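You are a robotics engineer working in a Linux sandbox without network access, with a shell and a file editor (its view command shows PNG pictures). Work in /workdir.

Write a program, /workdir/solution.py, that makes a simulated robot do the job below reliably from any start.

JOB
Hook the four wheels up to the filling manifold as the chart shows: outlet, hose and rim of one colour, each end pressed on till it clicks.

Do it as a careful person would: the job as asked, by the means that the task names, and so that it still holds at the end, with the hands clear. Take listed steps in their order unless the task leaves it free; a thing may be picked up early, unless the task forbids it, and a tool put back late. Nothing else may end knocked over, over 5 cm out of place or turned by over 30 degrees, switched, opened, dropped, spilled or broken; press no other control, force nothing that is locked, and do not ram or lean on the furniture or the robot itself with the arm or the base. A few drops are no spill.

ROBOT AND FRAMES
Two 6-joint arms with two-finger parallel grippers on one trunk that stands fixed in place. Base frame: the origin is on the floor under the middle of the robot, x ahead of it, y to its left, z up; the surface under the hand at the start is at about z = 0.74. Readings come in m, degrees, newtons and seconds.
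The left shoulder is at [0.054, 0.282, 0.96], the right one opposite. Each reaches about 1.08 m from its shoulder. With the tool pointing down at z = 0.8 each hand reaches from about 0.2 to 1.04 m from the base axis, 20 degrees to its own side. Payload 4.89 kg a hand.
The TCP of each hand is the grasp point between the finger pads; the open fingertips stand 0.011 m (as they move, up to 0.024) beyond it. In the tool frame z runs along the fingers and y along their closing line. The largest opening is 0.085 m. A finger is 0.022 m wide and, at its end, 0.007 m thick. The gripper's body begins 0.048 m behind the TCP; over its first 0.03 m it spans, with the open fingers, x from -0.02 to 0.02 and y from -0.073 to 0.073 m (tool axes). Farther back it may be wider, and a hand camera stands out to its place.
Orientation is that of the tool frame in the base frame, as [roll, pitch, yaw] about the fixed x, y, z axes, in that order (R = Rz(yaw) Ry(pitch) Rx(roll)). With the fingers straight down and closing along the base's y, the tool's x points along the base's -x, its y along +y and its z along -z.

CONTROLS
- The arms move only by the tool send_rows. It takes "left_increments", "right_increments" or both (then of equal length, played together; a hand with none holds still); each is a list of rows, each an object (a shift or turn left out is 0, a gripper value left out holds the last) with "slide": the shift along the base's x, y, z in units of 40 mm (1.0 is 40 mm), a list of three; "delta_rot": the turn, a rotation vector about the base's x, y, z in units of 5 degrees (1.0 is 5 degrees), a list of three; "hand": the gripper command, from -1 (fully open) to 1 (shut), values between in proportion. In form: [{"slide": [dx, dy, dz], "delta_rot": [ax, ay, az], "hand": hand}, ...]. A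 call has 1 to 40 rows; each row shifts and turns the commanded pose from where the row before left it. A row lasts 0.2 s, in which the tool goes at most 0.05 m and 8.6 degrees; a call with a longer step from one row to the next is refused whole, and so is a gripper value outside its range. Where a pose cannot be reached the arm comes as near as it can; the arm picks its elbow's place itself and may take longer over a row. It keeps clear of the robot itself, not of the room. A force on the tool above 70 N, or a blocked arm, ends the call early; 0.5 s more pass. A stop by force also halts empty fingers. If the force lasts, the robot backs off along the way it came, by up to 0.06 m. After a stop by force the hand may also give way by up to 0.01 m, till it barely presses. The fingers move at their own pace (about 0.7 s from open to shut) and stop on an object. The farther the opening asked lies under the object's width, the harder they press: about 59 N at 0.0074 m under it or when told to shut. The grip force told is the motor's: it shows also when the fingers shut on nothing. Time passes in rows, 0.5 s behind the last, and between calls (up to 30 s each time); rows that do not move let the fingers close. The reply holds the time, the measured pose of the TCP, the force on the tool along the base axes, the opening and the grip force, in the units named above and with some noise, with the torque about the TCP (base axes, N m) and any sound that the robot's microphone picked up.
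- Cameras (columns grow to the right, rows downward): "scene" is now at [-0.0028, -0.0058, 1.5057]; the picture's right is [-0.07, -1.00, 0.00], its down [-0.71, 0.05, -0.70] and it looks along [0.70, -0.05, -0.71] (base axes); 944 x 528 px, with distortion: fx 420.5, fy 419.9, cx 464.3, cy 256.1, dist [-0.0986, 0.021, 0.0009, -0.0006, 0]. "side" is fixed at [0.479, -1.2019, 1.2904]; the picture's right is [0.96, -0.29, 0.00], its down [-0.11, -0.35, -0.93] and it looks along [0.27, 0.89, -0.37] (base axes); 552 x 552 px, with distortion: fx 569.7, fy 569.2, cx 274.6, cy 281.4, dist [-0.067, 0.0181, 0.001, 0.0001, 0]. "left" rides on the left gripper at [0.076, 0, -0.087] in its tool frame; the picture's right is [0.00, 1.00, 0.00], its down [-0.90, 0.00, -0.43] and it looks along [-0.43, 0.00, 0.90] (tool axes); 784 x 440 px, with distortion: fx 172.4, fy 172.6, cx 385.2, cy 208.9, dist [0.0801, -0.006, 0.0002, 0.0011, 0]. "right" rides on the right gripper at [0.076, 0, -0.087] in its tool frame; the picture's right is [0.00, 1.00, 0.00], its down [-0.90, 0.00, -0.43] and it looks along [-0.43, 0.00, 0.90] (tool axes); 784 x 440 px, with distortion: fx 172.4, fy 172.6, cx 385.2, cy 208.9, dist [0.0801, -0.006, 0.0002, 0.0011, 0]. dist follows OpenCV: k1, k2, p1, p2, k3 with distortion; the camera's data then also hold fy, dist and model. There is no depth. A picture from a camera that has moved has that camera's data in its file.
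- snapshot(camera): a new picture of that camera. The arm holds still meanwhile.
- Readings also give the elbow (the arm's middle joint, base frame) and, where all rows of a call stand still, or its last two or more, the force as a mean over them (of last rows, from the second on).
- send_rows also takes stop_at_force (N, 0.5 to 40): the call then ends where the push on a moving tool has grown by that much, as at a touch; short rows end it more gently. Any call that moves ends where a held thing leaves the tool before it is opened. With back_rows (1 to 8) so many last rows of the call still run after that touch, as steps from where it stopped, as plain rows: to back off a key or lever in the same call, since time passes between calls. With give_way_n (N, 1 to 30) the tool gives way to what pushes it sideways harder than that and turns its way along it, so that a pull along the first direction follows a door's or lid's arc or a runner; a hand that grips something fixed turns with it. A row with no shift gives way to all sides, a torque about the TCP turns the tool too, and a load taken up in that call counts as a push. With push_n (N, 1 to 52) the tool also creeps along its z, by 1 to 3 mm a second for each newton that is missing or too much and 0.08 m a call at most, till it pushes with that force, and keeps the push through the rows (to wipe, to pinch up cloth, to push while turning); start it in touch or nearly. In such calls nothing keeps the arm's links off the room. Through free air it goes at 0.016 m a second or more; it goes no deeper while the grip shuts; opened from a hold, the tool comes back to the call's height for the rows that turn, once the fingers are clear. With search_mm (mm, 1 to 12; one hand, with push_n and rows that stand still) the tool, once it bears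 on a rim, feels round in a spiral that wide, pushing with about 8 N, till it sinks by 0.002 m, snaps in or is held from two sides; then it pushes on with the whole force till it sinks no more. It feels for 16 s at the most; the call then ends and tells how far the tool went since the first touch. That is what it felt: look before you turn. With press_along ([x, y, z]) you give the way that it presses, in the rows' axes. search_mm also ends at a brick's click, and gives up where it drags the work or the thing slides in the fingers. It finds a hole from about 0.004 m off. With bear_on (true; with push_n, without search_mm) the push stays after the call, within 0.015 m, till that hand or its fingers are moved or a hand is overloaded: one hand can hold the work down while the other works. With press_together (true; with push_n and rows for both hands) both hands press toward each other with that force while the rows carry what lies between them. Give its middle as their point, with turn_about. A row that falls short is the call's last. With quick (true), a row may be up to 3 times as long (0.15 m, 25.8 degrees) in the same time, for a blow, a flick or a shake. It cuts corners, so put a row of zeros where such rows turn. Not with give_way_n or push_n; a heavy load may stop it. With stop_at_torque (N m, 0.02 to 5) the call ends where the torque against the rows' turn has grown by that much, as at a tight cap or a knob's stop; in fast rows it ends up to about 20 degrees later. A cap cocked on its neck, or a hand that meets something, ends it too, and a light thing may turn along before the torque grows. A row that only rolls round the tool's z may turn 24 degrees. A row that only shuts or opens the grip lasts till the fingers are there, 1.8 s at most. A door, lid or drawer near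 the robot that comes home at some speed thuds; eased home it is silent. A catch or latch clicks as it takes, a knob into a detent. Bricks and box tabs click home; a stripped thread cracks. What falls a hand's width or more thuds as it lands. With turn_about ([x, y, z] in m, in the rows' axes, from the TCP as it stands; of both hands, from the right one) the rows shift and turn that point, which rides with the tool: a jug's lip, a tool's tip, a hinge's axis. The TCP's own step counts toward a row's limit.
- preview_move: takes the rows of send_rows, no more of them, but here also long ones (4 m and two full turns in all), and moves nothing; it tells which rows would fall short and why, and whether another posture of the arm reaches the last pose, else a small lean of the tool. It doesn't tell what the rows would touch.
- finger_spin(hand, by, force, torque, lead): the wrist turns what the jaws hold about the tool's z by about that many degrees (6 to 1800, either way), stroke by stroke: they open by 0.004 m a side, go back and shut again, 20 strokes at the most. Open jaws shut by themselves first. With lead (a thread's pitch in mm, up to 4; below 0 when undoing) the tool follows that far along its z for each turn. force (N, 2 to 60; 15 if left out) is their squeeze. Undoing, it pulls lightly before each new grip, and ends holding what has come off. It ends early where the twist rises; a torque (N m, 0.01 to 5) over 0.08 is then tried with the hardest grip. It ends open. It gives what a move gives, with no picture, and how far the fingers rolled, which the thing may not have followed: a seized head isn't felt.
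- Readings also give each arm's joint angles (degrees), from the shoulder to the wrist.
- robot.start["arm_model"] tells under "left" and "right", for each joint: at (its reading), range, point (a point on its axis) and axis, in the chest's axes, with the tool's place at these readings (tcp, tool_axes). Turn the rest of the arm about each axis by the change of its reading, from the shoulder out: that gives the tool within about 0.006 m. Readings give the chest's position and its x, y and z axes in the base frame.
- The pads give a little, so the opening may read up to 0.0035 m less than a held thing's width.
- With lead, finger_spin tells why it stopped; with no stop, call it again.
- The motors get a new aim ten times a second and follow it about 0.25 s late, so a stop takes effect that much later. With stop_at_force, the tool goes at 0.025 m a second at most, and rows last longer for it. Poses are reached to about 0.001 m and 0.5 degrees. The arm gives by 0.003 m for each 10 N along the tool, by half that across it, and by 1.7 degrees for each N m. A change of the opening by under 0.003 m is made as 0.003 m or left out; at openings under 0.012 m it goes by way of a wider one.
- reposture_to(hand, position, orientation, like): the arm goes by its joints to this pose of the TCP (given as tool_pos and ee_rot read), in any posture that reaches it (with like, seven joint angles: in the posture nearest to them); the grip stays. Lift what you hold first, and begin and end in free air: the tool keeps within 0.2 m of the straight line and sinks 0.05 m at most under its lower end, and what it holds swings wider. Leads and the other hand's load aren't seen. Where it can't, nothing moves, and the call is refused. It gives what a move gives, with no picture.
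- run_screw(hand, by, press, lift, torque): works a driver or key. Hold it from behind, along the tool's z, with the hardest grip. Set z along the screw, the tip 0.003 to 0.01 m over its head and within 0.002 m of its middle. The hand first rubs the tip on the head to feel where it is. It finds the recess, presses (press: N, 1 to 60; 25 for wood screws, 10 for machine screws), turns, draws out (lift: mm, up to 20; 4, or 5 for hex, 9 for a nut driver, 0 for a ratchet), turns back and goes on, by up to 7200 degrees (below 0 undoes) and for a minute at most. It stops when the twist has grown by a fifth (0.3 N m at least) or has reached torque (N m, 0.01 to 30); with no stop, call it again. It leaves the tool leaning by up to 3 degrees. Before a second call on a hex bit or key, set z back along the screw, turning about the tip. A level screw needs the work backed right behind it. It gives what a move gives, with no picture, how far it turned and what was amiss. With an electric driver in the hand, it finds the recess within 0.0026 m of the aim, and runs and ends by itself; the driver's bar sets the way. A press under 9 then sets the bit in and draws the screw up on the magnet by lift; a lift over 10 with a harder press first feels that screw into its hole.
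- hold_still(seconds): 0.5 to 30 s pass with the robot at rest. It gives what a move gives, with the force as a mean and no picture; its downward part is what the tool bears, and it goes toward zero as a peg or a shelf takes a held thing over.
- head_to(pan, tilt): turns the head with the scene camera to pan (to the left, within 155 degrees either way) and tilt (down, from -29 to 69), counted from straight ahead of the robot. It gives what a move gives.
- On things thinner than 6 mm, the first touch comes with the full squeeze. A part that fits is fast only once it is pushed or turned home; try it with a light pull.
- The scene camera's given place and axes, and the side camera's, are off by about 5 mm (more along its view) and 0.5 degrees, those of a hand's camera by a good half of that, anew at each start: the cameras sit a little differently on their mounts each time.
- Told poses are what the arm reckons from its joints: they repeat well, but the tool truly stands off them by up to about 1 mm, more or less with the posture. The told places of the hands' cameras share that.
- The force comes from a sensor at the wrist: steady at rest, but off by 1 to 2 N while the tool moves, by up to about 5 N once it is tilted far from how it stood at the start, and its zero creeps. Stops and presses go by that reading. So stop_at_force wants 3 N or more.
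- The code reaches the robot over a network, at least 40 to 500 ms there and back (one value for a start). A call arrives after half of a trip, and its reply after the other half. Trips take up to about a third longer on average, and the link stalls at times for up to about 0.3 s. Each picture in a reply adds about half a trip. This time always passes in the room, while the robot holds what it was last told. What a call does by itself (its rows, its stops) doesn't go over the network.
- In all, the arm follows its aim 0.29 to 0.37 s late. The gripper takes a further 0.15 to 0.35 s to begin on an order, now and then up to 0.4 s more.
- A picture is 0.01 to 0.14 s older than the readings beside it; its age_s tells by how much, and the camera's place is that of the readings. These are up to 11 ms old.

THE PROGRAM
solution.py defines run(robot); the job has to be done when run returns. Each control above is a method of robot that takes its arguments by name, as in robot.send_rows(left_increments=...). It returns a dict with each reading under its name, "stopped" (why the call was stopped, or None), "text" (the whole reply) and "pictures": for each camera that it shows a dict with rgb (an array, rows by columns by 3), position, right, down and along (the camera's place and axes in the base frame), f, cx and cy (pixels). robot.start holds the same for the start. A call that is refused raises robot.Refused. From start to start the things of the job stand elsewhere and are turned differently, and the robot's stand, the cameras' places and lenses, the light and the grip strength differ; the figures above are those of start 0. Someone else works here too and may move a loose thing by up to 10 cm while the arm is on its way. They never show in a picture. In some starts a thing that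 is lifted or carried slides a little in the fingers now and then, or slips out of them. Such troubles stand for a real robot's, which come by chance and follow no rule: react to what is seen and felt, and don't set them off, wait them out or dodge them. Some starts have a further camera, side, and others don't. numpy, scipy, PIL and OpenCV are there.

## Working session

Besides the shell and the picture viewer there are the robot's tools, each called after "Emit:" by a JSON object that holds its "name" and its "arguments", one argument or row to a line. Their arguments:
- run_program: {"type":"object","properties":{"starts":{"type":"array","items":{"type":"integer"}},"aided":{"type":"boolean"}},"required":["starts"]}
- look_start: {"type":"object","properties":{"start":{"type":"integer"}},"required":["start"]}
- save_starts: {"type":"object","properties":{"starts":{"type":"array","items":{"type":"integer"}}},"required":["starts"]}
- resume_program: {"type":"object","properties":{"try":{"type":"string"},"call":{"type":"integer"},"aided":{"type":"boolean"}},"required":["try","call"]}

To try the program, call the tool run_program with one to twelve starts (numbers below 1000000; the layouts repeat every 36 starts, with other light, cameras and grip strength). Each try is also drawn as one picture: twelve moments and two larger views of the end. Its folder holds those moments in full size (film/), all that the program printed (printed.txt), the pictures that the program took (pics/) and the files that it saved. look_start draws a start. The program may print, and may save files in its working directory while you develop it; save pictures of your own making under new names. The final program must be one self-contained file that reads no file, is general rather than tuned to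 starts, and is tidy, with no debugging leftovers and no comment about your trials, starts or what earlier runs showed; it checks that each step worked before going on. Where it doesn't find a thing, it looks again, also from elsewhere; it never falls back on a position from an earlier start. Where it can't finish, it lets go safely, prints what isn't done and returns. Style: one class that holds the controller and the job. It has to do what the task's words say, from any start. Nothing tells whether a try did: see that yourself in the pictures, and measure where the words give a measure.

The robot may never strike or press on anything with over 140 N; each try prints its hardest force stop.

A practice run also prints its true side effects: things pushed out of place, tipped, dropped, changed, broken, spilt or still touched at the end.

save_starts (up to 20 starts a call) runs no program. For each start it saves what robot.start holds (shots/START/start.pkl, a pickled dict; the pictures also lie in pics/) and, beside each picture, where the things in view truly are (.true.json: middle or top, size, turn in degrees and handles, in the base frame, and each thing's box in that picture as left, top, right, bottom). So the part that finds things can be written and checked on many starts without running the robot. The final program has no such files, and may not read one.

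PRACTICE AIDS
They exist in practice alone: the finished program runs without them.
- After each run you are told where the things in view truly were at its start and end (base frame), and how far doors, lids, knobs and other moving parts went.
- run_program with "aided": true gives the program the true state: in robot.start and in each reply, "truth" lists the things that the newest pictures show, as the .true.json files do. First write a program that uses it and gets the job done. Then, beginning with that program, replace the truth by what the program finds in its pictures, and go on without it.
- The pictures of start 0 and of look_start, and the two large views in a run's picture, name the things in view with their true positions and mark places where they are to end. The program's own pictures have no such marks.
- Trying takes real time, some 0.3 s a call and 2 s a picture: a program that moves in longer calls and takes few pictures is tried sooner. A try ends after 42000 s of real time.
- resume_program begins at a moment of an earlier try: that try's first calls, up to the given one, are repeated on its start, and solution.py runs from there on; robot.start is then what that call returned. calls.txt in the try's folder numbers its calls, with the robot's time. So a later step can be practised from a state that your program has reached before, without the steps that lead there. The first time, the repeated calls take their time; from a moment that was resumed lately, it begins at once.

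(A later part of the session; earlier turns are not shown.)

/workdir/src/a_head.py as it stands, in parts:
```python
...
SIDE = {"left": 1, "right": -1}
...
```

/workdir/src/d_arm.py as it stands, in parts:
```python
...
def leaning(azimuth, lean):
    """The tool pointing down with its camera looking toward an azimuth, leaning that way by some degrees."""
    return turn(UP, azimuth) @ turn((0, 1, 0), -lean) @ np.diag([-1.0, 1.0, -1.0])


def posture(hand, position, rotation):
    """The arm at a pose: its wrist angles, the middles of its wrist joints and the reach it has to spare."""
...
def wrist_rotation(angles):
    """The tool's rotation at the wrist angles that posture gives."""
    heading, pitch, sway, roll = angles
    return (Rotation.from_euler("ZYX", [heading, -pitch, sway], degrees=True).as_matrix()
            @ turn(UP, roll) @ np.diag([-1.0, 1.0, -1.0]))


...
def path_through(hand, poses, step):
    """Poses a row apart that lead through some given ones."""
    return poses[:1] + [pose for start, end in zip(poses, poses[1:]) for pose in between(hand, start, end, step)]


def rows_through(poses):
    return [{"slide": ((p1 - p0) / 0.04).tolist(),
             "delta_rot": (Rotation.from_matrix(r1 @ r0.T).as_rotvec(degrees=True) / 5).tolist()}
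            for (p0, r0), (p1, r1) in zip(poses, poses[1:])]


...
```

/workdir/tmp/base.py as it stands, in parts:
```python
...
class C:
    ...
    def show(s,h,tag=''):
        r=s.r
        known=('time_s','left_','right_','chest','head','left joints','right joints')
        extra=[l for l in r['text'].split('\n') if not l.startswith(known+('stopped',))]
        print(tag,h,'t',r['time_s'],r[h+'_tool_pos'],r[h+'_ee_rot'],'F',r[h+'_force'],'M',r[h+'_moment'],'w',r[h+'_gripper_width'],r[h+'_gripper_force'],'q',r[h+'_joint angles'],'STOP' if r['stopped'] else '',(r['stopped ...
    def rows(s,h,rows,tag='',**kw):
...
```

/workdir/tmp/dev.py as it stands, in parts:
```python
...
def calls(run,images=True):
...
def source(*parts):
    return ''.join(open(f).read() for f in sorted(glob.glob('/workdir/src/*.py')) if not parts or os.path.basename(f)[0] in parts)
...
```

```bash
cd /workdir && cat src/f_job.py
```

```text
# ---------------------------------------------------------------- the job

class WheelHookUp:
    """Drives the robot through the job: look over the table, put one hose end on, look again."""

    STATIONS = [((0.55, 0.22), 25), ((0.69, 0.14), 15), ((0.82, 0.22), -5), ((0.74, 0.45), 5)]
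    FURTHER_STATIONS = [((0.82, 0.4), -10), ((0.77, 0.13), 0), ((0.62, 0.36), 25)]
    PARKING = ((0.52, 0.66), 0)
    MOST_STEPS = 30

    # The tries at a socket: how far the end is taken to be tipped in the hand, and whether to feel round for the mouth.
    TRIES = {"plug": [(0, False), (3.5, False), (7, False), (-3.5, False), (10.5, False), (0, True), (7, True)],
             "chuck": [(0, True), (7, True), (-7, True)]}

    def __init__(self, robot):
        self.robot = robot
        self.reading = robot.start
        self.mounts = {}
        self.told_places = {}
        for hand in SIDE:
            picture = robot.start["pictures"][hand]
            self.told_places[hand] = (picture["position"] - self.pose(hand)[0]) @ tool_rotation(picture)
        self.scene = Record(manifold=None, wheels={}, sockets={}, on=set(), hoses={}, ends={})
        self.pressed = {}
        self.snaps = 0
        self.setbacks = Counter()
        self.random = np.random.default_rng(0)

    # ---- moving and feeling

    def pose(self, hand):
        return (np.array(self.reading[hand + "_tool_pos"]),
                Rotation.from_euler("xyz", self.reading[hand + "_ee_rot"], degrees=True).as_matrix())

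    def height(self, hand):
        return self.reading[hand + "_tool_pos"][2]

    def width(self, hand):
        return self.reading[hand + "_gripper_width"]

    def force(self, hand):
        return np.array(self.reading.get(hand + "_mean force", self.reading[hand + "_force"]))

    def force_at_rest(self, hand):
        self.send({hand: [{}] * 3})
        return self.force(hand)

    def send(self, rows, **options):
        """Plays rows, given by hand, and tells whether they ran to their end."""
        count = max(map(len, rows.values()))
        for first in range(0, count, 40):
            part = {hand + "_increments": (own + [{}] * (count - len(own)))[first:first + 40] for hand, own in rows.items()}
            self.reading = self.robot.send_rows(**part, **options)
            self.snaps += "snap" in self.reading["text"]
            if self.reading["stopped"]:
                return False
        return True

    def rows_to(self, hand, poses, step=ROW_SHIFT, opening=None):
        rows = rows_through(path_through(hand, [self.pose(hand), *poses], step)) + [{}]
        if opening is not None:
            rows[0]["hand"] = grip_value(opening)
        return rows

    def go(self, hand, *poses, step=ROW_SHIFT, opening=None, **options):
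        return self.send({hand: self.rows_to(hand, poses, step, opening)}, **options)

    def shift(self, hand, offset):
        """Moves the hand's aim by a small offset, whatever it presses on."""
        count = 1 + int(np.linalg.norm(offset) / 0.005)
        return self.send({hand: [{"slide": (offset / count / 0.04).tolist()}] * count + [{}] * 3})

    def grip(self, hand, opening):
        self.send({hand: [{"hand": grip_value(opening)}]})

    def holds(self, plan):
        return abs(self.width(plan.hand) - (HOSE_WIDTH - 0.001 if plan.fit.kind == "hose" else GRIP_WIDTH + 0.001)) < 0.0028

    def travel_height(self):
        """A height for the hands that is clear of the arches of the hoses."""
        finished = [colour for colour in PAINT if all((colour, kind) in self.scene.on for kind in FITTING)]
        return TABLE + 0.28 + 0.08 * any(hose_length(self.scene, colour) == OUTER_HOSE for colour in finished)

    def aloft(self, hand, pose):
        return within_reach(hand, (at_height(pose[0], max(self.travel_height(), pose[0][2])), pose[1]))

    def go_both(self, place, lean):
        """Takes the open hands to a place and its mirror image at travelling height."""
        poses = {hand: self.aloft(hand, (np.array([place[0], place[1] * side, 0]), leaning(0, lean))) for hand, side in SIDE.items()}
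        self.send({hand: self.rows_to(hand, [pose], opening=OPEN) for hand, pose in poses.items()})

    def withdraw(self, hand):
        """Lifts the empty hand out of the work, slipping aside if a hose has caught on it, and takes it to its own side."""
        for limit, azimuth in product((5, 10), (180, 90 * SIDE[hand], -90 * SIDE[hand], 0)):
            if self.go(hand, self.aloft(hand, self.pose(hand)), stop_at_force=limit):
                break
            self.go(hand, moved(self.pose(hand), 0.03 * DOWN + 0.07 * level(azimuth)), stop_at_force=limit)
        self.go(hand, self.aloft(hand, (np.array([0.68, 0.22 * SIDE[hand], 0]), leaning(0, 15))))

    # ---- looking

    def picture(self, hand):
        return self.robot.snapshot(camera=hand)["pictures"][hand]

    def look(self, hand):
        return make_view(self.picture(hand), self.mounts[hand], self.told_places[hand], self.width(hand))

    def look_round(self, stations):
        """The views of both hands from some stations, which shift a little once something has gone amiss."""
        pictures = {hand: [] for hand in SIDE}
        for place, lean in stations:
            aside = self.random.uniform((-0.05, -0.01), (0.01, 0.05)) if any(self.setbacks.values()) else 0
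            self.go_both(np.array(place) + aside, lean)
            for hand in SIDE:
                pictures[hand].append(self.picture(hand))
        self.mounts = self.mounts or {hand: camera_mount(pictures[hand]) for hand in SIDE}
        return [make_view(picture, self.mounts[hand], self.told_places[hand], OPEN) for hand in SIDE for picture in pictures[hand]]

    def survey(self):
        """Looks over the table, from further places if anything is missing, and tells whether the sockets were found."""
        views = []
        for stations in (self.STATIONS, self.FURTHER_STATIONS):
            views += self.look_round(stations)
            found = self.find_sockets(views)
            if found and self.find_hoses(views):
                break
        self.go_both(*self.PARKING)
        return found

    def find_sockets(self, views):
        scene = self.scene
        for colour in PAINT:
            wheel = find_wheel(views, colour)
            valve = None if wheel is None else find_valve(views, colour, wheel)
            if valve is None:
                return False
            scene.wheels[colour], scene.sockets[colour, "chuck"] = wheel, valve
        scene.manifold = scene.manifold or find_manifold(views, scene.wheels)
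        if scene.manifold:
            scene.sockets.update({(colour, "plug"): top for colour, top in scene.manifold.outlets.items()})
        return scene.manifold is not None

    def find_hoses(self, views):
        """Traces the hoses and tells whether every end shows: on where it was pressed on, and loose otherwise."""
        scene = self.scene
        scene.on, scene.ends = {end for end in self.pressed if not is_bare(views, scene, *end)}, {}
        for colour in sorted(PAINT, key=lambda colour: colour == "yellow"):
            points, thickness = trace_hose(views, scene, colour)
            scene.hoses[colour] = thinned(points)
            scene.ends.update({(colour, fit.kind): fit for fit in find_fittings(views, scene, colour, points, thickness)})
        for end, fit in scene.ends.items():
            if np.linalg.norm(fit.middle - seated_middle(scene, *end)) > 0.02:
                self.pressed.pop(end, None)
        return scene.on == set(self.pressed) and len(scene.on) + len(scene.ends) == len(ENDS)

    # ---- handling a hose

    def take(self, plan):
        """Grips a hose end or a piece of hose and gives its pose in the tool, or None with the hand open again."""
        hand, fit, grasp = plan.hand, plan.fit, plan.grasp
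        before = moved(grasp.pose, -APPROACH * grasp.inward)
        self.go(hand, self.aloft(hand, self.pose(hand)), self.aloft(hand, before), opening=grasp.opening)
        if self.go(hand, before, step=0.015) and self.go(hand, moved(grasp.pose, -0.022 * grasp.inward), stop_at_force=6):
            near = fit if fit.kind == "hose" else refit(self.look(hand), self.scene, fit)
            if near and np.linalg.norm(near.middle - fit.middle) < 0.006:
                offset = near.middle - fit.middle
                aim = moved(grasp.pose, (offset - grasp.inward * (offset @ grasp.inward)) * (1, 1, 0))
                self.go(hand, aim, step=0.004, stop_at_force=7)
                if np.linalg.norm(self.pose(hand)[0] - aim[0]) < 0.003:
                    self.grip(hand, 0.002 * (fit.kind == "hose"))
                    if self.holds(plan):
                        held = in_tool(self.pose(hand), near)
                        held.middle[1], held.axis = 0, unit(held.axis * (1, 0, 1))
                        return held
                    self.grip(hand, grasp.opening)
        self.go(hand, before, step=0.015)
        return None

    def lead(self, plan, poses, step, **options):
        """Takes what is held through some poses. One stop by force is passed over: the sensor drifts as the wrist turns."""
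        path = path_through(plan.hand, [self.pose(plan.hand), *poses], step)
        for _ in range(2):
            position, rotation = self.pose(plan.hand)
            passed = np.argmin([np.linalg.norm(p - position) + 0.05 * np.linalg.norm(r - rotation) for p, r in path[:-1]])
            arrived = self.go(plan.hand, *path[passed + 1:], step=step, **options)
            if arrived or not self.holds(plan):
                break
        return arrived and self.holds(plan)

    def carry(self, plan, way_out=()):
        """Lifts what is held and brings it near its place, minding the pull of a hose that lies or is on."""
        tied = {} if anchor_of(self.scene, plan.fit.colour) is None else {"stop_at_force": 8}
        return self.lead(plan, [*way_out, *plan.lift], ROW_SHIFT, stop_at_force=7) and self.lead(plan, plan.carry, 0.018, **tied)

    def set_down(self, hand, pose):
        """Lowers what is held to a pose, or until it touches, and lets go of it."""
        self.go(hand, pose, stop_at_force=4)
        self.grip(hand, LET_GO)
        self.go(hand, moved(self.pose(hand), 0.04 * UP), step=0.01)

    def retrace(self, plan):
        """Takes what is held back along the way it came and lets go of it there."""
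        way = [moved(plan.grasp.pose, -0.02 * plan.grasp.inward + 0.01 * UP)] + plan.lift + plan.carry
        passed = np.argmin([np.linalg.norm(pose[0] - self.pose(plan.hand)[0]) for pose in way])
        self.go(plan.hand, *way[:max(passed, 1)][::-1], stop_at_force=9)
        self.set_down(plan.hand, moved(plan.grasp.pose, 0.003 * UP))

    def give_back(self, plan, held):
        """Lays a hose whose end did not go on out on the table again, or only opens the hand if the end is lost."""
        hand, scene, pose = plan.hand, self.scene, self.pose(plan.hand)
        if not self.holds(plan):
            self.grip(hand, LET_GO)
            return
        piece = Record(colour=plan.fit.colour, kind=plan.fit.kind, middle=placed(pose, held.middle), beyond=0.012)
        grasp = Record(pose=pose, held=held, slant=plan.grasp.slant, cost=0)
        back = cheapest(scene, laying_plans(scene, hand, piece, grasp, layings_of(scene, piece, plan.landing)))
        if back and self.carry(back):
            self.set_down(hand, back.goal)
        else:
            self.retrace(plan)

    def line_up(self, plan, held):
        """Looks at the held end and its socket from just over it. Gives the end's pose in the tool, or None."""
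        hand, scene, colour, kind = plan.hand, self.scene, plan.fit.colour, plan.fit.kind
        azimuth, views = plan.seating.azimuth, []
        for aside in ((0.025, -0.025) if kind == "chuck" else (0,)):
            place = at_height(scene.sockets[colour, kind] + aside * level(azimuth + 90), CARRY - 0.01)
            if not (self.go(hand, holding(held, place, azimuth), step=0.012) and self.holds(plan)):
                return None
            views.append(self.look(hand))
        if kind == "chuck" and not self.sight_valve(views, colour, level(azimuth)):
            return None
        return held_pose(views[-1], plan.fit, held)

    def sight_valve(self, views, colour, ahead):
        """Corrects a valve's place by close views, which tell little of its distance. False if its wheel has moved."""
        wheel = find_wheel(views, colour)
        valve = None if wheel is None else find_valve(views, colour, wheel)
        if valve is None:
            return False
        offset = valve - self.scene.sockets[colour, "chuck"]
        self.scene.sockets[colour, "chuck"] = valve - ahead * np.clip(offset @ ahead, -0.005, 0.005)
        if np.linalg.norm(offset) > 0.015:
            self.scene.wheels[colour] = wheel
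            return False
        return True

    def press_on(self, plan, held, search):
        """Sets the held end into its socket and presses. Tells whether it went in; if not, it is lifted off again."""
        hand, end, fitting = plan.hand, (plan.fit.colour, plan.fit.kind), FITTING[plan.fit.kind]
        position, rotation = holding(held, seated_middle(self.scene, *end), plan.seating.azimuth)
        tip = held.middle + fitting.tip * held.axis
        mouth = (self.scene.sockets[end] - rotation @ tip)[2]
        if not (self.go(hand, (at_height(position, mouth + 0.03), rotation), step=0.012)
                and self.go(hand, (at_height(position, mouth + 0.004), rotation), stop_at_force=5)):
            return False
        press = Record(hand=hand, free=self.force_at_rest(hand), snaps=self.snaps, seat=position[2])
        self.go(hand, (position + 0.002 * UP, rotation), step=0.002, stop_at_force=8)
        if search and self.height(hand) > mouth - 0.0016:
            self.send({hand: [{}] * 5}, push_n=10, search_mm=5, press_along=DOWN.tolist())
            self.send({hand: self.rows_to(hand, [(placed(self.pose(hand), tip) - rotation @ tip, rotation)]) + [{}] * 2})
        inside = self.enters(press, mouth, *fitting.entry) or self.snaps > press.snaps
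        if inside:
            self.press_down(press, 48)
            self.pressed[end] = Record(azimuth=plan.seating.azimuth, snapped=self.snaps > press.snaps)
        self.ease_off(press)
        if not inside:
            self.go(hand, (at_height(self.pose(hand)[0], mouth + 0.03), rotation), step=0.003, stop_at_force=5)
        return inside

    def enters(self, press, mouth, light_depth, firm_depth):
        """Pushes lightly, then firmly, and tells whether the end is in its socket: not on the mouth, nor slid off it."""
        hand, start = press.hand, self.pose(press.hand)[0]
        self.press_down(press, 8)
        depth, drift = mouth - self.height(hand), np.linalg.norm((self.pose(hand)[0] - start)[:2])
        return (light_depth < depth < 0.0116 - drift / 2
                and self.press_down(press, 18) > 18 and mouth - self.height(hand) > firm_depth)

    def press_down(self, press, limit):
        """Presses ever harder, with no force sideways, until firmly past a snap, to a limit, or past the seat.

        The press holds the force on the free tool and the snaps heard before it. Gives the last push.
        """
        for _ in range(25):
            load = self.force(press.hand) - press.free
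            enough = min(limit, 24) if self.snaps > press.snaps else limit
            if load[2] > enough or self.height(press.hand) < press.seat - 0.003:
                break
            self.shift(press.hand, 0.003 * DOWN + 0.0002 * load * (1, 1, 0))
        return load[2]

    def ease_off(self, press):
        for _ in range(6):
            load = self.force(press.hand) - press.free
            if np.linalg.norm(load) < 3:
                break
            self.shift(press.hand, load * (0.0002, 0.0002, 0.0005))

    def leave(self, plan):
        """Lets go of a seated end and backs out from under its hose."""
        hand, back = plan.hand, -level(plan.seating.azimuth)
        self.grip(hand, LET_GO)
        pose = self.pose(hand)
        self.go(hand, moved(pose, 0.04 * back + 0.015 * UP), moved(pose, 0.07 * back + 0.08 * UP), stop_at_force=8)

    # ---- the job

    def luck(self, task):
        """A source of random extra costs, so that a task that went amiss is tried in another way."""
        return lambda: self.random.uniform(0, min(self.setbacks[task], 3))

    def next_plan(self):
        """What to do next: reseat an end that is stuck, or else the task with the best rank and the cheapest plan."""
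        scene = self.scene
        for end in self.missing():
            plan = (end in scene.on and self.setbacks[end] < 6
                    and reseat_plan(scene, *end, self.pressed[end].azimuth, self.luck(end)))
            if plan:
                return plan
        best = Record(rank=np.inf, plan=None)
        for rank, task in sorted((rank + self.setbacks[task] * (2 + self.setbacks[task]), task)
                                 for task, rank in ranked_tasks(scene).items()):
            if rank < best.rank:
                plan = (press_plan(scene, scene.ends[task], self.luck(task)) if task in scene.ends
                        else shift_plan(scene, task[0], self.luck(task)))
                if plan and rank + plan.cost < best.rank:
                    best = Record(rank=rank + plan.cost, plan=plan)
        return best.plan

    def lay_anew(self, plan):
        """Takes a hose by a piece and lays it out straight. As no end is put on by that, it tells False."""
        if self.take(plan):
            if self.carry(plan, [moved(plan.grasp.pose, -0.03 * plan.grasp.inward + 0.01 * UP)]):
                self.set_down(plan.hand, plan.goal)
            elif self.holds(plan):
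                self.retrace(plan)
        return False

    def put_on(self, plan):
        """Takes a hose end and presses it on. Tells whether it went into its socket.

        The camera cannot see how an end is tipped between the pads, so the tries after a miss allow for that.
        """
        held = self.take(plan)
        if not held:
            return False
        if not self.carry(plan, [moved(plan.grasp.pose, -0.03 * plan.grasp.inward + 0.01 * UP)]):
            if self.holds(plan):
                self.retrace(plan)
            return False
        for pivot, search in self.TRIES[plan.fit.kind]:
            seen = self.line_up(plan, held)
            if not seen:
                break
            held = seen
            if self.press_on(plan, pivoted(held, pivot), search):
                self.leave(plan)
                return True
        self.give_back(plan, held)
        return False

    def take_ferrule(self, plan):
        """Closes the pads on a standing end's ferrule, going higher or lower if they meet its grip or its hose."""
        for _ in range(3):
            self.grip(plan.hand, 0.002)
            too_wide = self.width(plan.hand) - FERRULE_WIDTH
            if abs(too_wide) < 0.0025:
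                return True
            self.grip(plan.hand, LET_GO)
            self.shift(plan.hand, 0.003 * np.sign(too_wide) * UP)
        return False

    def reseat(self, plan):
        """Grips an end that is stuck short of its snap by its ferrule and presses harder. Tells whether it snapped."""
        hand, end, seated = plan.hand, (plan.fit.colour, plan.fit.kind), plan.seating.way[0]
        pose, state = moved(seated, 0.005 * UP), self.pressed[end]
        before = moved(pose, 0.01 * UP - APPROACH * level(plan.seating.azimuth))
        state.azimuth = plan.seating.azimuth
        self.go(hand, self.aloft(hand, before), opening=plan.opening)
        if self.go(hand, before, pose, stop_at_force=6):
            press = Record(hand=hand, free=self.force_at_rest(hand), snaps=self.snaps, seat=seated[0][2])
            if self.take_ferrule(plan):
                self.press_down(press, 58)
                self.ease_off(press)
                state.snapped = self.snaps > press.snaps
            elif self.setbacks[end]:
                del self.pressed[end]
                self.scene.on.remove(end)
            self.leave(plan)
        return state.snapped

    def step(self, plan):
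        """Carries a plan out and takes the hand away empty."""
        hand, task = plan.hand, (plan.fit.colour, plan.fit.kind)
        action = self.reseat if task in self.scene.on else self.put_on if task in ENDS else self.lay_anew
        try:
            self.setbacks[task] += not action(plan)
        except self.robot.Refused as refusal:
            print("A move was refused:", refusal)
            self.setbacks[task] += 1
            if 0.004 < self.width(hand) < LET_GO - 0.01:
                self.set_down(hand, (at_height(self.pose(hand)[0], TABLE + 0.04), self.pose(hand)[1]))
        if self.width(hand) < LET_GO - 0.01:
            self.grip(hand, LET_GO)
        self.withdraw(hand)

    def missing(self):
        return [end for end in ENDS if end not in self.scene.on or not self.pressed[end].snapped]

    def work(self):
        """Looks and acts by turns until every end is on, or until nothing more can be found to do."""
        for steps_left in range(self.MOST_STEPS, -1, -1):
            found = self.survey()
            if not self.missing():
                return
            plan = found and steps_left and self.next_plan()
            self.setbacks["survey"] = 0 if plan else self.setbacks["survey"] + 1
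            if plan:
                self.step(plan)
            elif self.setbacks["survey"] > 5:
                break
        print("Not done: these hose ends are not clicked on: " + ", ".join(" ".join(end) for end in self.missing()))


def run(robot):
    WheelHookUp(robot).work()
```

```bash
cd /workdir && cat tmp/dev_tail.py tmp/dev_job.py tmp/lg.sh tmp/ed1.py; ls runs
```

```text
import pickle as _pk, time as _tm
class _Proxy:
    def __init__(s, robot):
        s._r = robot; s.start = robot.start; s.Refused = robot.Refused
        s.truth = {}; s._f = open('calls.pkl', 'wb'); s._n = 0; s._save('start', {}, robot.start)
    def _save(s, name, kw, r):
        q = dict(r)
        if q.get('pictures'): q['pictures'] = {k: {a: b for a, b in p.items() if a != 'rgb'} for k, p in q['pictures'].items()}
        _pk.dump((name, kw, q), s._f); s._f.flush()
    def __getattr__(s, name):
        def call(**kw):
            s._n += 1
            try:
                r = getattr(s._r, name)(**kw)
            except s.Refused as e:
                LOG('   #%d REFUSED' % s._n, name, e); s._save(name, kw, {'refused': str(e)}); raise
            s._save(name, kw, r)
            if 'truth' in r and name == 'snapshot': s.truth.update({t['name']: t for t in r['truth']})
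            if name == 'snapshot': LOG('   #%d snap' % s._n, kw['camera'])
            else:
                known = ('time_s', 'left_', 'right_', 'chest', 'head', 'left joints', 'right joints', 'stopped')
                extra = [l[:110] for l in r['text'].split('\n') if l and not l.startswith(known)]
                for h in ('left', 'right'):
                    if h + '_increments' in kw:
                        LOG('   #%d' % s._n, h[0], 't%.0f' % r['time_s'], len(kw[h + '_increments']), {k: v for k, v in kw.items() if 'incr' not in k} or '', r[h + '_tool_pos'], 'F', r[h + '_force'], 'w', r[h + '_gripper_width'], (r['stopped'] or '')[:60], extra or '')
            return r
        return call
_logf = None
def LOG(*a):
    if _logf: print(*a, file=_logf, flush=True)
_run = run
def run(robot):
    global _logf
    np.set_printoptions(precision=4, suppress=True, linewidth=200)
    _logf = open('log.txt', 'w'); t0 = _tm.time()
    try:
        _run(_Proxy(robot))
    finally:
        LOG('real', _tm.time() - t0, 'cpu', _tm.process_time())


def _brief(p):
    if not p: return None
    if not hasattr(p,'grasp'): return '%s %s %s RESEAT cost %.1f az %.0f'%(p.hand,p.fit.colour,p.fit.kind,p.cost,p.seating.azimuth)
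    s='%s %s %s cost %.1f | grasp c%.1f slant %d open %.3f az %.0f at %s'%(p.hand,p.fit.colour,p.fit.kind,p.cost,p.grasp.cost,p.grasp.slant,getattr(p.grasp,'opening',0),facing(p.grasp.pose),p.fit.middle.round(2))
    if p.seating: return s+' | seat az %.0f c%.1f | hang %s land %s'%(p.seating.azimuth,p.seating.cost,len(p.lift)>1,p.landing[:2].round(2))
    return s+' beyond %.2f | hang %s to %s az %.0f'%(p.fit.beyond,len(p.lift)>1,p.goal[0].round(2),facing(p.goal))
def _fit(f): return f and '%s %s m%.2f'%(f.middle.round(4),f.axis.round(2),getattr(f,'misfit',0))
def _truth(job,colour,kind):
    t=getattr(job.robot,'truth',{}).get(colour+(' hose plug' if kind=='plug' else ' valve chuck'))
    return t and (t['centre'],t['tilt'])
def _centre(f,kind): return f.middle+f.axis*(0.0065 if kind=='plug' else 0.001)
def _wrap(name,after):
    f=getattr(WheelHookUp,name)
    def g(self,*a,**k):
        if name not in('next_plan','find_hoses'): LOG(' >',name)
        r=f(self,*a,**k); after(self,r,*a); return r
    setattr(WheelHookUp,name,g)
def _wrapf(name,after):
    f=globals()[name]
    def g(*a,**k):
        t=_tm.process_time(); r=f(*a,**k); after(r,_tm.process_time()-t,*a); return r
    globals()[name]=g
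def _side(job):
    if FILM: job.robot.snapshot(camera='side' if 'side' in job.robot.start['pictures'] else 'scene')
def _surveyed(job,r):
    LOG('SURVEY',r,'on',' '.join(c[0]+k[0] for c,k in sorted(job.scene.on)),{' '.join(k) if isinstance(k,tuple) else k:v for k,v in job.setbacks.items() if v})
    for (c,k),f in job.scene.ends.items(): LOG('    end',c,k,_fit(f),'centre',_centre(f,k).round(3),_truth(job,c,k))
    job._n=getattr(job,'_n',0)+1; _pk.dump(job.scene,open('scene%02d.pkl'%job._n,'wb')); _side(job)
def _lined(job,r,plan,held):
    LOG('LINED',_fit(held),'->',_fit(r),'socket',job.scene.sockets[plan.fit.colour,plan.fit.kind])
    if r:
        p,R=job.pose(plan.hand); LOG('    centre',(p+R@_centre(r,plan.fit.kind)).round(4),_truth(job,plan.fit.colour,plan.fit.kind))
    _side(job)
FILM=False
_wrap('survey',_surveyed)
_wrapf('press_plan',lambda r,t,s,f,*a:LOG('    plan %.1fs'%t,f.colour,f.kind,_brief(r)))
_wrapf('shift_plan',lambda r,t,s,c,*a:LOG('    plan %.1fs'%t,c,'shift',_brief(r)))
_wrap('reseat',lambda j,r,*a:LOG('RESEATED',r))
_wrap('find_hoses',lambda j,r,*a:r or LOG('INCOMPLETE',len(a[0]),[c+' '+k for c in PAINT for k in FITTING if (c,k) not in j.scene.on and (c,k) not in j.scene.ends]))
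_wrap('next_plan',lambda j,r:LOG('STEP',j._n if hasattr(j,'_n') else 0,_brief(r)))
_wrap('take',lambda j,r,p:(LOG('TAKE',_fit(r),j.width(p.hand)),_side(j)))
_wrap('carry',lambda j,r,*a:(LOG('CARRY',r),_side(j)))
_wrap('line_up',_lined)
_wrap('press_on',lambda j,r,*a:(LOG('PRESS',r,[e for e,s in j.pressed.items() if not s.snapped] or ''),_side(j)))
_wrap('leave',lambda j,r,*a:_side(j))
_wrap('withdraw',lambda j,r,*a:None)
_wrap('retrace',lambda j,r,*a:LOG('RETRACED'))
_wrap('give_back',lambda j,r,*a:LOG('GAVE BACK'))
_wrap('lay_anew',lambda j,r,*a:LOG('LAID'))
_wrap('put_on',lambda j,r,*a:LOG('DONE' if r else 'FAILED'))
_wrapf('refit',lambda r,t,v,s,f:LOG('NEAR',_fit(r),r and (1000*(r.middle-f.middle)).round(1)))
#!/bin/sh
for r in "$@"; do echo "== $r"; grep -v '^   #' runs/$r/log.txt | grep -v '^    end\|^ >\|^    plan\|^NEAR [[]\|^TAKE [[]\|^CARRY True\|^LINED.*-> [[]\|^    centre\|^PRESS True *$\|^DONE' | cut -c1-210; done
import re
def sub(path, old, new):
    s=open(path).read(); assert s.count(old)==1,(path,s.count(old),old[:60]); open(path,'w').write(s.replace(old,new))
def subdef(path, name, new, indent=''):
    s=open(path).read()
    m=re.search(r'^%sdef %s\(.*?(?=^%s(?:def |# ----|class |@|[A-Z_]+ = )|^def |\Z)'%(indent,name,indent), s, re.S|re.M); assert m,name
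    gap='\n\n\n' if not indent else '\n\n'
    rest=s[m.end():]
    if indent and rest.startswith('def '): gap='\n\n\n'
    open(path,'w').write(s[:m.start()]+(new.strip('\n')+(gap if rest else '\n') if new else '')+rest)
003_start0
004_start0
005_start0
006_start0
007_start0
008_start0
009_start0
009_start1
009_start12
009_start15
009_start17
009_start2
009_start24
009_start26
009_start3
009_start30
009_start31
009_start6
010_start0
010_start1
011_start0
012_start0
012_start1
012_start17
012_start2
013_start17
014_start0
015_start2
016_start0
017_start2
018_start0
018_start12
018_start15
018_start17
018_start3
018_start31
018_start5
018_start6
019_start12
019_start17
019_start2
019_start24
019_start26
019_start30
019_start7
019_start9
020_start38
020_start39
020_start42
020_start48
020_start51
020_start60
020_start62
020_start66
022_start48
024_start42
024_start48
024_start74
024_start75
024_start78
024_start84
024_start87
024_start96
```

```bash
cd /workdir && grep -n -i "reach\|meet" runs/02*/log.txt | cut -c1-330 | head -30; echo; tmp/lg.sh 024_start42 | sed 's/SURVEY True on/S/; s/{.*//' | head -70
```

```text
runs/020_start42/log.txt:431:   #241 l t827 6 {'stop_at_force': 8} [0.8207, 0.1618, 0.9242] F [-2.5, 2.0, -0.5] w 0.0319  ['left hand out of reach, approached as far as the arm can: row 5 (row 5: joint 3 at its end (1 is at the should']
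runs/020_start42/log.txt:525:   #299 l t1002 6 {'stop_at_force': 8} [0.8209, 0.162, 0.923] F [-2.0, 2.1, -0.4] w 0.0319  ['left hand out of reach, approached as far as the arm can: row 5 (row 5: joint 3 at its end (1 is at the should']
runs/020_start51/log.txt:133:   #69 r t216 6 {'stop_at_force': 8} [0.7703, 0.053, 0.9109] F [-0.9, -1.0, -0.7] w 0.0317  ['right hand out of reach, approached as far as the arm can: row 5 (row 5: joint 3 at its end (1 is at the shoul']
runs/024_start42/log.txt:246:   #143 l t409 3  [0.7892, -0.0366, 0.8837] F [-1.1, 0.8, -1.2] w 0.018  ["left hand out of reach, approached as far as the arm can: row 2 (row 2: the arm would meet the robot's body; s"]
runs/024_start42/log.txt:247:   #144 l t410 3 {'stop_at_force': 5} [0.7893, -0.0364, 0.8806] F [-1.2, 0.6, -1.0] w 0.018  ["left hand out of reach, approached as far as the arm can: row 1 (row 1: the arm would meet the robot's body; s"]
runs/024_start42/log.txt:256:   #153 l t428 4  [0.7894, -0.0374, 0.8619] F [-1.8, 0.2, -1.2] w 0.018  ["left hand out of reach, approached as far as the arm can: row 1 (row 1: the arm would meet the robot's body; s"]
runs/024_start42/log.txt:257:   #154 l t429 4  [0.7894, -0.0374, 0.8619] F [-1.4, 0.2, -0.7] w 0.018  ["left hand out of reach, approached as far as the arm can: row 1 (row 1: the arm would meet the robot's body; s"]
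runs/024_start42/log.txt:258:   #155 l t430 4  [0.7894, -0.0374, 0.8619] F [-1.5, -0.3, -1.0] w 0.018  ["left hand out of reach, approached as far as the arm can: row 1 (row 1: the arm would meet the robot's body; s"]
runs/024_start42/log.txt:261:   #158 l t434 4  [0.7894, -0.0373, 0.8579] F [-1.1, 0.3, 0.2] w 0.018  ["left hand out of reach, approached as far as the arm can: row 1 (row 1: the arm would meet the robot's body; s"]
runs/024_start42/log.txt:262:   #159 l t435 4  [0.7894, -0.0373, 0.8579] F [-1.0, 0.6, 0.0] w 0.018  ["left hand out of reach, approached as far as the arm can: row 1 (row 1: the arm would meet the robot's body; s"]
runs/024_start42/log.txt:263:   #160 l t436 4  [0.7894, -0.0373, 0.8579] F [-1.1, 0.5, -0.1] w 0.018  ["left hand out of reach, approached as far as the arm can: row 1 (row 1: the arm would meet the robot's body; s"]
runs/024_start42/log.txt:264:   #161 l t437 4  [0.7894, -0.0373, 0.8579] F [-1.3, 0.6, -0.3] w 0.018  ["left hand out of reach, approached as far as the arm can: row 1 (row 1: the arm would meet the robot's body; s"]
runs/024_start42/log.txt:265:   #162 l t438 4  [0.7894, -0.0373, 0.8579] F [-1.2, 0.5, -0.1] w 0.018  ["left hand out of reach, approached as far as the arm can: row 1 (row 1: the arm would meet the robot's body; s"]
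runs/024_start42/log.txt:266:   #163 l t439 4  [0.7894, -0.0373, 0.8579] F [-1.0, 0.7, -0.4] w 0.018  ["left hand out of reach, approached as far as the arm can: row 1 (row 1: the arm would meet the robot's body; s"]
runs/024_start42/log.txt:267:   #164 l t440 4  [0.7894, -0.0373, 0.8579] F [-1.1, 0.3, 0.0] w 0.018  ["left hand out of reach, approached as far as the arm can: row 1 (row 1: the arm would meet the robot's body; s"]
runs/024_start42/log.txt:268:   #165 l t441 4  [0.7894, -0.0373, 0.8579] F [-1.1, 0.3, -0.2] w 0.018  ["left hand out of reach, approached as far as the arm can: row 1 (row 1: the arm would meet the robot's body; s"]
runs/024_start42/log.txt:269:   #166 l t442 4  [0.7894, -0.0373, 0.8579] F [-1.5, 0.4, -0.1] w 0.018  ["left hand out of reach, approached as far as the arm can: row 1 (row 1: the arm would meet the robot's body; s"]
runs/024_start42/log.txt:270:   #167 l t443 4  [0.7894, -0.0373, 0.8579] F [-0.9, 0.5, -0.5] w 0.018  ["left hand out of reach, approached as far as the arm can: row 1 (row 1: the arm would meet the robot's body; s"]
runs/024_start42/log.txt:271:   #168 l t444 4  [0.7894, -0.0373, 0.8579] F [-1.0, 0.5, 0.0] w 0.018  ["left hand out of reach, approached as far as the arm can: row 1 (row 1: the arm would meet the robot's body; s"]
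runs/024_start42/log.txt:272:   #169 l t444 4  [0.7894, -0.0373, 0.8579] F [-0.8, 0.7, -0.3] w 0.018  ["left hand out of reach, approached as far as the arm can: row 1 (row 1: the arm would meet the robot's body; s"]
runs/024_start42/log.txt:273:   #170 l t446 4  [0.7894, -0.0373, 0.8579] F [-1.1, 0.2, -0.2] w 0.018  ["left hand out of reach, approached as far as the arm can: row 1 (row 1: the arm would meet the robot's body; s"]
runs/024_start42/log.txt:274:   #171 l t446 4  [0.7894, -0.0373, 0.8579] F [-1.0, 0.5, 0.0] w 0.018  ["left hand out of reach, approached as far as the arm can: row 1 (row 1: the arm would meet the robot's body; s"]
runs/024_start78/log.txt:209:   #119 l t381 9  [0.9229, 0.0539, 0.9095] F [-1.2, -1.1, -0.7] w 0.018  ['left hand out of reach, approached as far as the arm can: row 8 (row 8: joint 3 at its end (1 is at the should']
runs/024_start84/log.txt:446:   #238 r t818 39  [0.6334, 0.0327, 1.1001] F [-2.0, 1.6, 0.6] w 0.0359  ["right hand out of reach, approached as far as the arm can: row 31 (row 31: the arm would meet the robot's body"]
runs/024_start84/log.txt:447:   #239 r t822 23  [0.6533, 0.1544, 0.9335] F [-2.7, 1.6, 1.2] w 0.0359  ["right hand out of reach, approached as far as the arm can: row 15 (row 15: the arm would meet the robot's body"]
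runs/024_start84/log.txt:448:   #240 r t823 5 {'stop_at_force': 6} [0.6533, 0.1543, 0.9336] F [-2.5, 1.6, 1.5] w 0.0359  ["right hand out of reach, approached as far as the arm can: row 1 (row 1: the arm would meet the robot's body; "]
runs/024_start84/log.txt:449:   #241 r t824 34 {'stop_at_force': 7} [0.6531, 0.1554, 0.9327] F [-2.4, 1.8, 1.5] w 0.0359  ["right hand out of reach, approached as far as the arm can: row 1 (row 1: the arm would meet the robot's body; "]
runs/024_start84/log.txt:450:   #242 r t825 9  [0.6541, 0.1553, 0.9327] F [-2.4, 1.9, 1.3] w 0.0359  ["right hand out of reach, approached as far as the arm can: row 1 (row 1: the arm would meet the robot's body; "]
runs/024_start84/log.txt:454:   #243 r t826 6 {'stop_at_force': 5} [0.6541, 0.1555, 0.9367] F [-2.9, 1.7, 0.0] w 0.0359  ["right hand out of reach, approached as far as the arm can: row 1 (row 1: the arm would meet the robot's body; "]
runs/024_start84/log.txt:486:   #258 r t874 38  [0.6406, 0.086, 1.0997] F [-2.4, 1.7, 0.9] w 0.0364  ["right hand out of reach, approached as far as the arm can: row 32 (row 32: the arm would meet the robot's body"]

== 024_start42
INCOMPLETE 8 ['red chuck']
INCOMPLETE 14 ['red chuck']
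S  
STEP 1 left red plug cost 7.0 | grasp c0.1 slant 45 open 0.036 az -71 at [0.69 0.17 0.75] | seat az 60 c0.0 | hang True land [0.76 0.41]
S rp 
STEP 2 left red chuck cost 0.0 | grasp c0.0 slant 45 open 0.036 az -68 at [0.82 0.35 0.76] | seat az -90 c0.0 | hang False land [0.8  0.03]
S rc rp 
STEP 3 left yellow plug cost 5.6 | grasp c1.0 slant 65 open 0.036 az -94 at [0.74 0.33 0.75] | seat az 50 c0.0 | hang True land [0.71 0.18]
PRESS False 
PRESS False 
PRESS False 
S rc rp yp 
STEP 4 left yellow hose cost 3.0 | grasp c0.2 slant 90 open 0.036 az -42 at [0.79 0.15 0.82] beyond 0.09 | hang False to [0.71 0.13 0.81] az -60
LAID
S rc rp yp 
STEP 5 left yellow chuck cost 3.3 | grasp c0.1 slant 45 open 0.036 az -31 at [0.69 0.18 0.75] | seat az -90 c0.0 | hang False land [ 0.8  -0.02]
S rc rp yc yp 
STEP 6 right blue chuck cost 5.5 | grasp c0.6 slant 55 open 0.036 az 96 at [ 0.75 -0.45  0.75] | seat az 90 c0.0 | hang True land [ 0.71 -0.06]
S bc rc rp yc yp 
STEP 7 left blue plug cost 0.4 | grasp c0.2 slant 45 open 0.036 az -11 at [ 0.76 -0.01  0.76] | seat az 0 c0.0 | hang False land [ 0.91 -0.15]
S bc bp rc rp yc yp 
STEP 8 right green chuck cost 0.7 | grasp c0.1 slant 45 open 0.036 az 85 at [ 0.63 -0.41  0.75] | seat az 110 c0.0 | hang False land [ 0.68 -0.01]
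S bc bp gc rc rp yc yp 
STEP 9 left green plug cost 1.6 | grasp c0.6 slant 55 open 0.036 az -68 at [0.7  0.03 0.75] | seat az -10 c0.0 | hang False land [ 0.79 -0.32]
PRESS False 
PRESS False 
PRESS False 
PRESS False 
PRESS False 
S bc bp gc gp rc rp yc yp 
real 2385.1137828826904 cpu 183.354401842
```

```bash
cd /workdir && cat tmp/press.py; cat tmp/pp.py; cat tmp/sv.py; cat tmp/t5.py
```

```text
import re,sys
for f in sys.argv[1:]:
    L=open(f+'/log.txt').read().split('\n'); step=''
    for i,l in enumerate(L):
        if l.startswith('STEP'): step=' '.join(l.split()[2:5])
        if l.startswith(' > press_on'):
            out=[]; j=i+1; p0=None
            while not L[j].startswith('PRESS') and j<len(L)-1:
                m=re.search(r'\[([-\d.]+), ([-\d.]+), ([-\d.]+)\] F \[([-\d.]+), ([-\d.]+), ([-\d.]+)\]',L[j]); 
                if m and j>i+1:
                    v=list(map(float,m.groups())); p0=p0 or v
                    out.append('%s%.1f:%.0f%s'%('S' if 'search_mm' in L[j] else '',(v[2]-p0[2])*1000,v[5]-p0[5],'!' if 'snap' in L[j] else '')); last=v
                j+=1
            print(f[-8:],step,L[j][6:],'xy %.1f %.1f |'%((last[0]-p0[0])*1000,(last[1]-p0[1])*1000) if p0 else '',' '.join(out))
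import sys; sys.path.insert(0,'tmp')
from dev import *
exec(source())
ims=[]
for f in sorted(glob.glob(sys.argv[1]+'/scene*.pkl')):
    n=int(f[-6:-4])
    if len(sys.argv)>2 and str(n) not in sys.argv[2:]: continue
    s=pickle.load(open(f,'rb')); im=plan_picture(s,s.hoses,s.ends.values(),480)[60:,60:-60].copy(); cv2.putText(im,str(n),(5,20),0,0.7,(0,0,0),2); ims.append(im)
while len(ims)%3: ims.append(0*ims[0]+255)
cv2.imwrite('tmp/o.png',np.vstack([np.hstack(ims[i:i+3]) for i in range(0,len(ims),3)]))
import sys; sys.path.insert(0,'tmp')
from dev import *
class Run:
    def __init__(s,run,G):
        s.G=G; s.C=C=calls(run,images=False); s.surveys=[]; cur=[]; last=None; s.width={}; s.name=run
        for i,(n,kw,r) in enumerate(C):
            if n=='send_rows':
                if 'refused' not in r: last=r
                if not ('left_increments' in kw and 'right_increments' in kw):
                    if len(cur)>=8: s.surveys.append(cur[:8])
                    cur=[]
            elif n=='snapshot' and kw['camera'] in ('left','right') and last:
                s.width[i]=last[kw['camera']+'_gripper_width']
                if s.width[i]>0.084: cur.append(i)
        if len(cur)>=8: s.surveys.append(cur[:8])
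        first=[s.pic(i) for i in s.surveys[0]]; st=C[0][2]; s.M={}
        for h in ('left','right'):
            p=st['pictures'][h]; s.M[h]=G['camera_mount']([q for c,q in first if c==h]),(p['position']-st[h+'_tool_pos'])@G['tool_rotation'](p)
    def pic(s,i):
        (cam,p),=s.C[i][2]['pictures'].items(); p=dict(p); p['rgb']=cv2.imread(p['file'])[:,:,::-1].copy(); return cam,p
    def view(s,i):
        h,p=s.pic(i); v=s.G['make_view'](p,*s.M[h],s.width[i]); v.rgb=p['rgb']; v.call=i; v.hand=h; v.truth={t['name']:t for t in s.C[i][2].get('truth',[])}; return v
    def views(s,k): return [s.view(i) for i in s.surveys[k]]
import sys; sys.path.insert(0,'tmp')
from dev import *
for run in sys.argv[1:]:
    C=calls(run,images=False); last={}
    for i,(n,kw,r) in enumerate(C):
        for t in r.get('truth',[]):
            if 'wheel' in t['name'] or 'valve' in t['name'] and t['centre'][2]<0.835 and t['centre'][2]>0.82:
                k=(tuple(t['centre']),t.get('tilt'))
                if last.get(t['name'])!=k: print(i,t['name'],k,t.get('yaw',''))
                last[t['name']]=k
    print({t['name'] for n,kw,r in C for t in r.get('truth',[])})
```

```bash
cd /workdir && python3 - <<'E'
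import sys; sys.path.insert(0,'tmp')
from dev import *
exec(source())
import re
seen=set()
for run in sorted(glob.glob('runs/0[12]*_start*')):
    try: C=calls(run,images=False)
    except Exception as e: continue
    prev=None
    for i,(n,kw,r) in enumerate(C):
        t=r.get('text','')
        for l in t.split('\n'):
            if 'out of reach' in l:
                h=l.split()[0]
                key=(run,h,tuple(np.round(r[h+'_tool_pos'],2)))
                if key in seen: continue
                seen.add(key)
                R=Rotation.from_euler('xyz',r[h+'_ee_rot'],degrees=True).as_matrix()
                a=posture(h,np.array(r[h+'_tool_pos']),R)
                print(run[5:],i,h,r[h+'_tool_pos'],np.round(a.angles),'spare %.3f'%a.spare,r[h+'_joint angles'],'elbow',r[h+'_elbow'],'stopped',r['stopped'],'|',l[l.find('('):][:170])
E
```

```text
019_start12 279 left [0.6535, -0.2251, 0.8409] [-40.  -8.   6. 118.] spare 0.001 [40.1, 79.4, 0.0, 2.4, 73.4, 95.6, 118.0] elbow [0.3752, 0.145, 1.0382] stopped None | (row 9: joint 3 at its end (1 is at the shoulder); short by 0.01 m and 4.0 degrees)
019_start12 280 left [0.6419, -0.2133, 0.8485] [-42. -11.  13. 120.] spare 0.000 [42.2, 79.4, 0.0, 1.7, 69.7, 103.5, 119.9] elbow [0.3649, 0.1341, 1.0381] stopped None | (row 4: joint 3 at its end (1 is at the shoulder); short by 0.006 m and 5.0 degrees)
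019_start12 284 left [0.5354, -0.0637, 0.9046] [-53.  28.  71.  61.] spare 0.271 [53.5, 47.8, 0.0, 96.1, 172.1, 160.6, 60.9] elbow [0.2421, 0.1629, 1.2462] stopped None | (row 35: the arm would meet the robot's body; short by 0.006 m and 1.0 degrees)
019_start12 310 left [0.6473, -0.2141, 0.847] [-41. -11.   9. 117.] spare -0.000 [40.8, 79.4, 0.0, 1.5, 70.2, 98.9, 116.5] elbow [0.3719, 0.142, 1.0379] stopped None | (row 10: joint 3 at its end (1 is at the shoulder); short by 0.009 m and 4.0 degrees)
019_start12 315 left [0.5392, -0.078, 0.9042] [-54.  18.  70.  71.] spare 0.252 [53.9, 47.0, 0.0, 92.6, 157.2, 160.4, 70.8] elbow [0.2368, 0.165, 1.2498] stopped None | (row 37: the arm would meet the robot's body; short by 0.004 m and 1.0 degrees)
020_start42 241 left [0.8207, 0.1618, 0.9242] [-20. -26.  38. 129.] spare 0.001 [19.8, 76.8, 0.0, 1.0, 51.9, 127.9, 129.0] elbow [0.4472, 0.273, 1.057] stopped None | (row 5: joint 3 at its end (1 is at the shoulder); short by 0.02 m and 0.0 degrees)
020_start51 69 right [0.7703, 0.053, 0.9109] [  36.  -15.  -43. -112.] spare 0.000 [35.8, 79.0, 0.0, 1.1, 64.8, 133.0, 112.0] elbow [0.394, -0.171, 1.041] stopped None | (row 5: joint 3 at its end (1 is at the shoulder); short by 0.007 m and 0.0 degrees)
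024_start42 143 left [0.7892, -0.0366, 0.8837] [-38.   5.  70.  84.] spare 0.069 [38.2, 67.3, 0.0, 47.6, 120.4, 159.5, 84.1] elbow [0.3641, 0.172, 1.1239] stopped None | (row 2: the arm would meet the robot's body; short by 0.009 m and 3.0 degrees)
024_start42 153 left [0.7894, -0.0374, 0.8619] [-38.   5.  70.  84.] spare 0.068 [38.3, 69.2, 0.0, 47.2, 121.7, 159.5, 84.3] elbow [0.367, 0.168, 1.1111] stopped None | (row 1: the arm would meet the robot's body; short by 0.003 m and 0.0 degrees)
024_start78 119 left [0.9229, 0.0539, 0.9095] [ -4.  -5. -43. -97.] spare 0.000 [4.4, 79.5, 0.0, 1.9, 76.1, 47.2, -97.5] elbow [0.4758, 0.381, 1.0369] stopped None | (row 8: joint 3 at its end (1 is at the shoulder); short by 0.009 m and 2.0 degrees)
024_start84 238 right [0.6334, 0.0327, 1.1001] [ 44.   8. -56. -56.] spare 0.153 [43.6, 32.9, 0.0, 71.3, 111.6, 146.5, 56.5] elbow [0.2228, -0.2551, 1.317] stopped None | (row 31: the arm would meet the robot's body; short by 0.023 m and 3.0 degrees)
024_start84 239 right [0.6533, 0.1544, 0.9335] [ 50.  20. -65. -59.] spare 0.124 [50.0, 56.4, 0.0, 64.1, 140.6, 154.6, 59.2] elbow [0.282, -0.1449, 1.195] stopped None | (row 15: the arm would meet the robot's body; short by 0.011 m and 1.0 degrees)
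024_start84 241 right [0.6531, 0.1554, 0.9327] [ 50.  20. -65. -59.] spare 0.124 [50.0, 56.5, 0.0, 63.9, 140.5, 154.6, 59.3] elbow [0.2819, -0.144, 1.1939] stopped None | (row 1: the arm would meet the robot's body; short by 0.003 m and 0.0 degrees)
024_start84 243 right [0.6541, 0.1555, 0.9367] [ 50.  20. -65. -59.] spare 0.123 [50.0, 56.3, 0.0, 63.7, 140.2, 154.6, 59.2] elbow [0.282, -0.1449, 1.1959] stopped None | (row 1: the arm would meet the robot's body; short by 0.029 m and 0.0 degrees)
024_start84 258 right [0.6406, 0.086, 1.0997] [ 46.  33. -57. -36.] spare 0.176 [46.2, 35.9, 0.0, 76.6, 145.9, 147.1, 36.1] elbow [0.2269, -0.2349, 1.304] stopped None | (row 32: the arm would meet the robot's body; short by 0.005 m and 1.0 degrees)
```

```bash
cd /workdir && cp solution.py tmp/solution_prev.py && cat src/a_head.py src/d_arm.py > solution.py && cat >> solution.py <<'E'

import re
def run(robot):
    st=robot.start
    def pose(r,h): return np.array(r[h+'_tool_pos']),Rotation.from_euler('xyz',r[h+'_ee_rot'],degrees=True).as_matrix()
    def goto(r,goals):
        rows={h:rows_through(path_through(h,[pose(r,h),g],0.035))+[{}] for h,g in goals.items()}
        n=max(map(len,rows.values()))
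        for f in range(0,n,40): r=robot.send_rows(**{h+'_increments':(x+[{}]*(n-len(x)))[f:f+40] for h,x in rows.items()})
        return r
    r=st
    for hand,side in SIDE.items():
        other='right' if hand=='left' else 'left'
        r=goto(r,{hand:(np.array([0.65,0.3*side,1.08]),leaning(0,0)),other:(np.array([0.52,-0.66*side,1.08]),leaning(0,0))})
        p0=pose(r,hand); a0=posture(hand,*p0); last=a0.joints[0]
        first=True
        for sgn in (1,-1):
          for pitch in ((-20,10,40,70) if hand=='left' else (10,)):
            out=[]
            for roll in range(-160,161,20):
                def at(an):
                    R=wrist_rotation(an); return last+0.2418*R[:,2],R
                goal=np.array([a0.angles[0],pitch,30*sgn*side,roll*side])
                poses=[p0]+[at(a0.angles+(goal-a0.angles)*k/8) for k in range(1,9)]+[at(goal+(0,0,2*k*sgn*side,0)) for k in range(1,26)]
                try: t=robot.preview_move(**{hand+'_increments':rows_through(poses)})['text']
                except robot.Refused as e: t='REF '+str(e)
                if first: print(t); first=False
                m=re.search(r'rows? (\d+)',t)
                out.append('%3d%s'%(30+2*(int(m.group(1))-8),'b' if 'body' in t else 'j' if 'joint' in t else '?') if m else '  - ')
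            print(hand,'sway sign',sgn,'pitch %3d'%pitch,' '.join(out))
E
python3 -c "exec(open('solution.py').read())"
```

```text
(no output)
```

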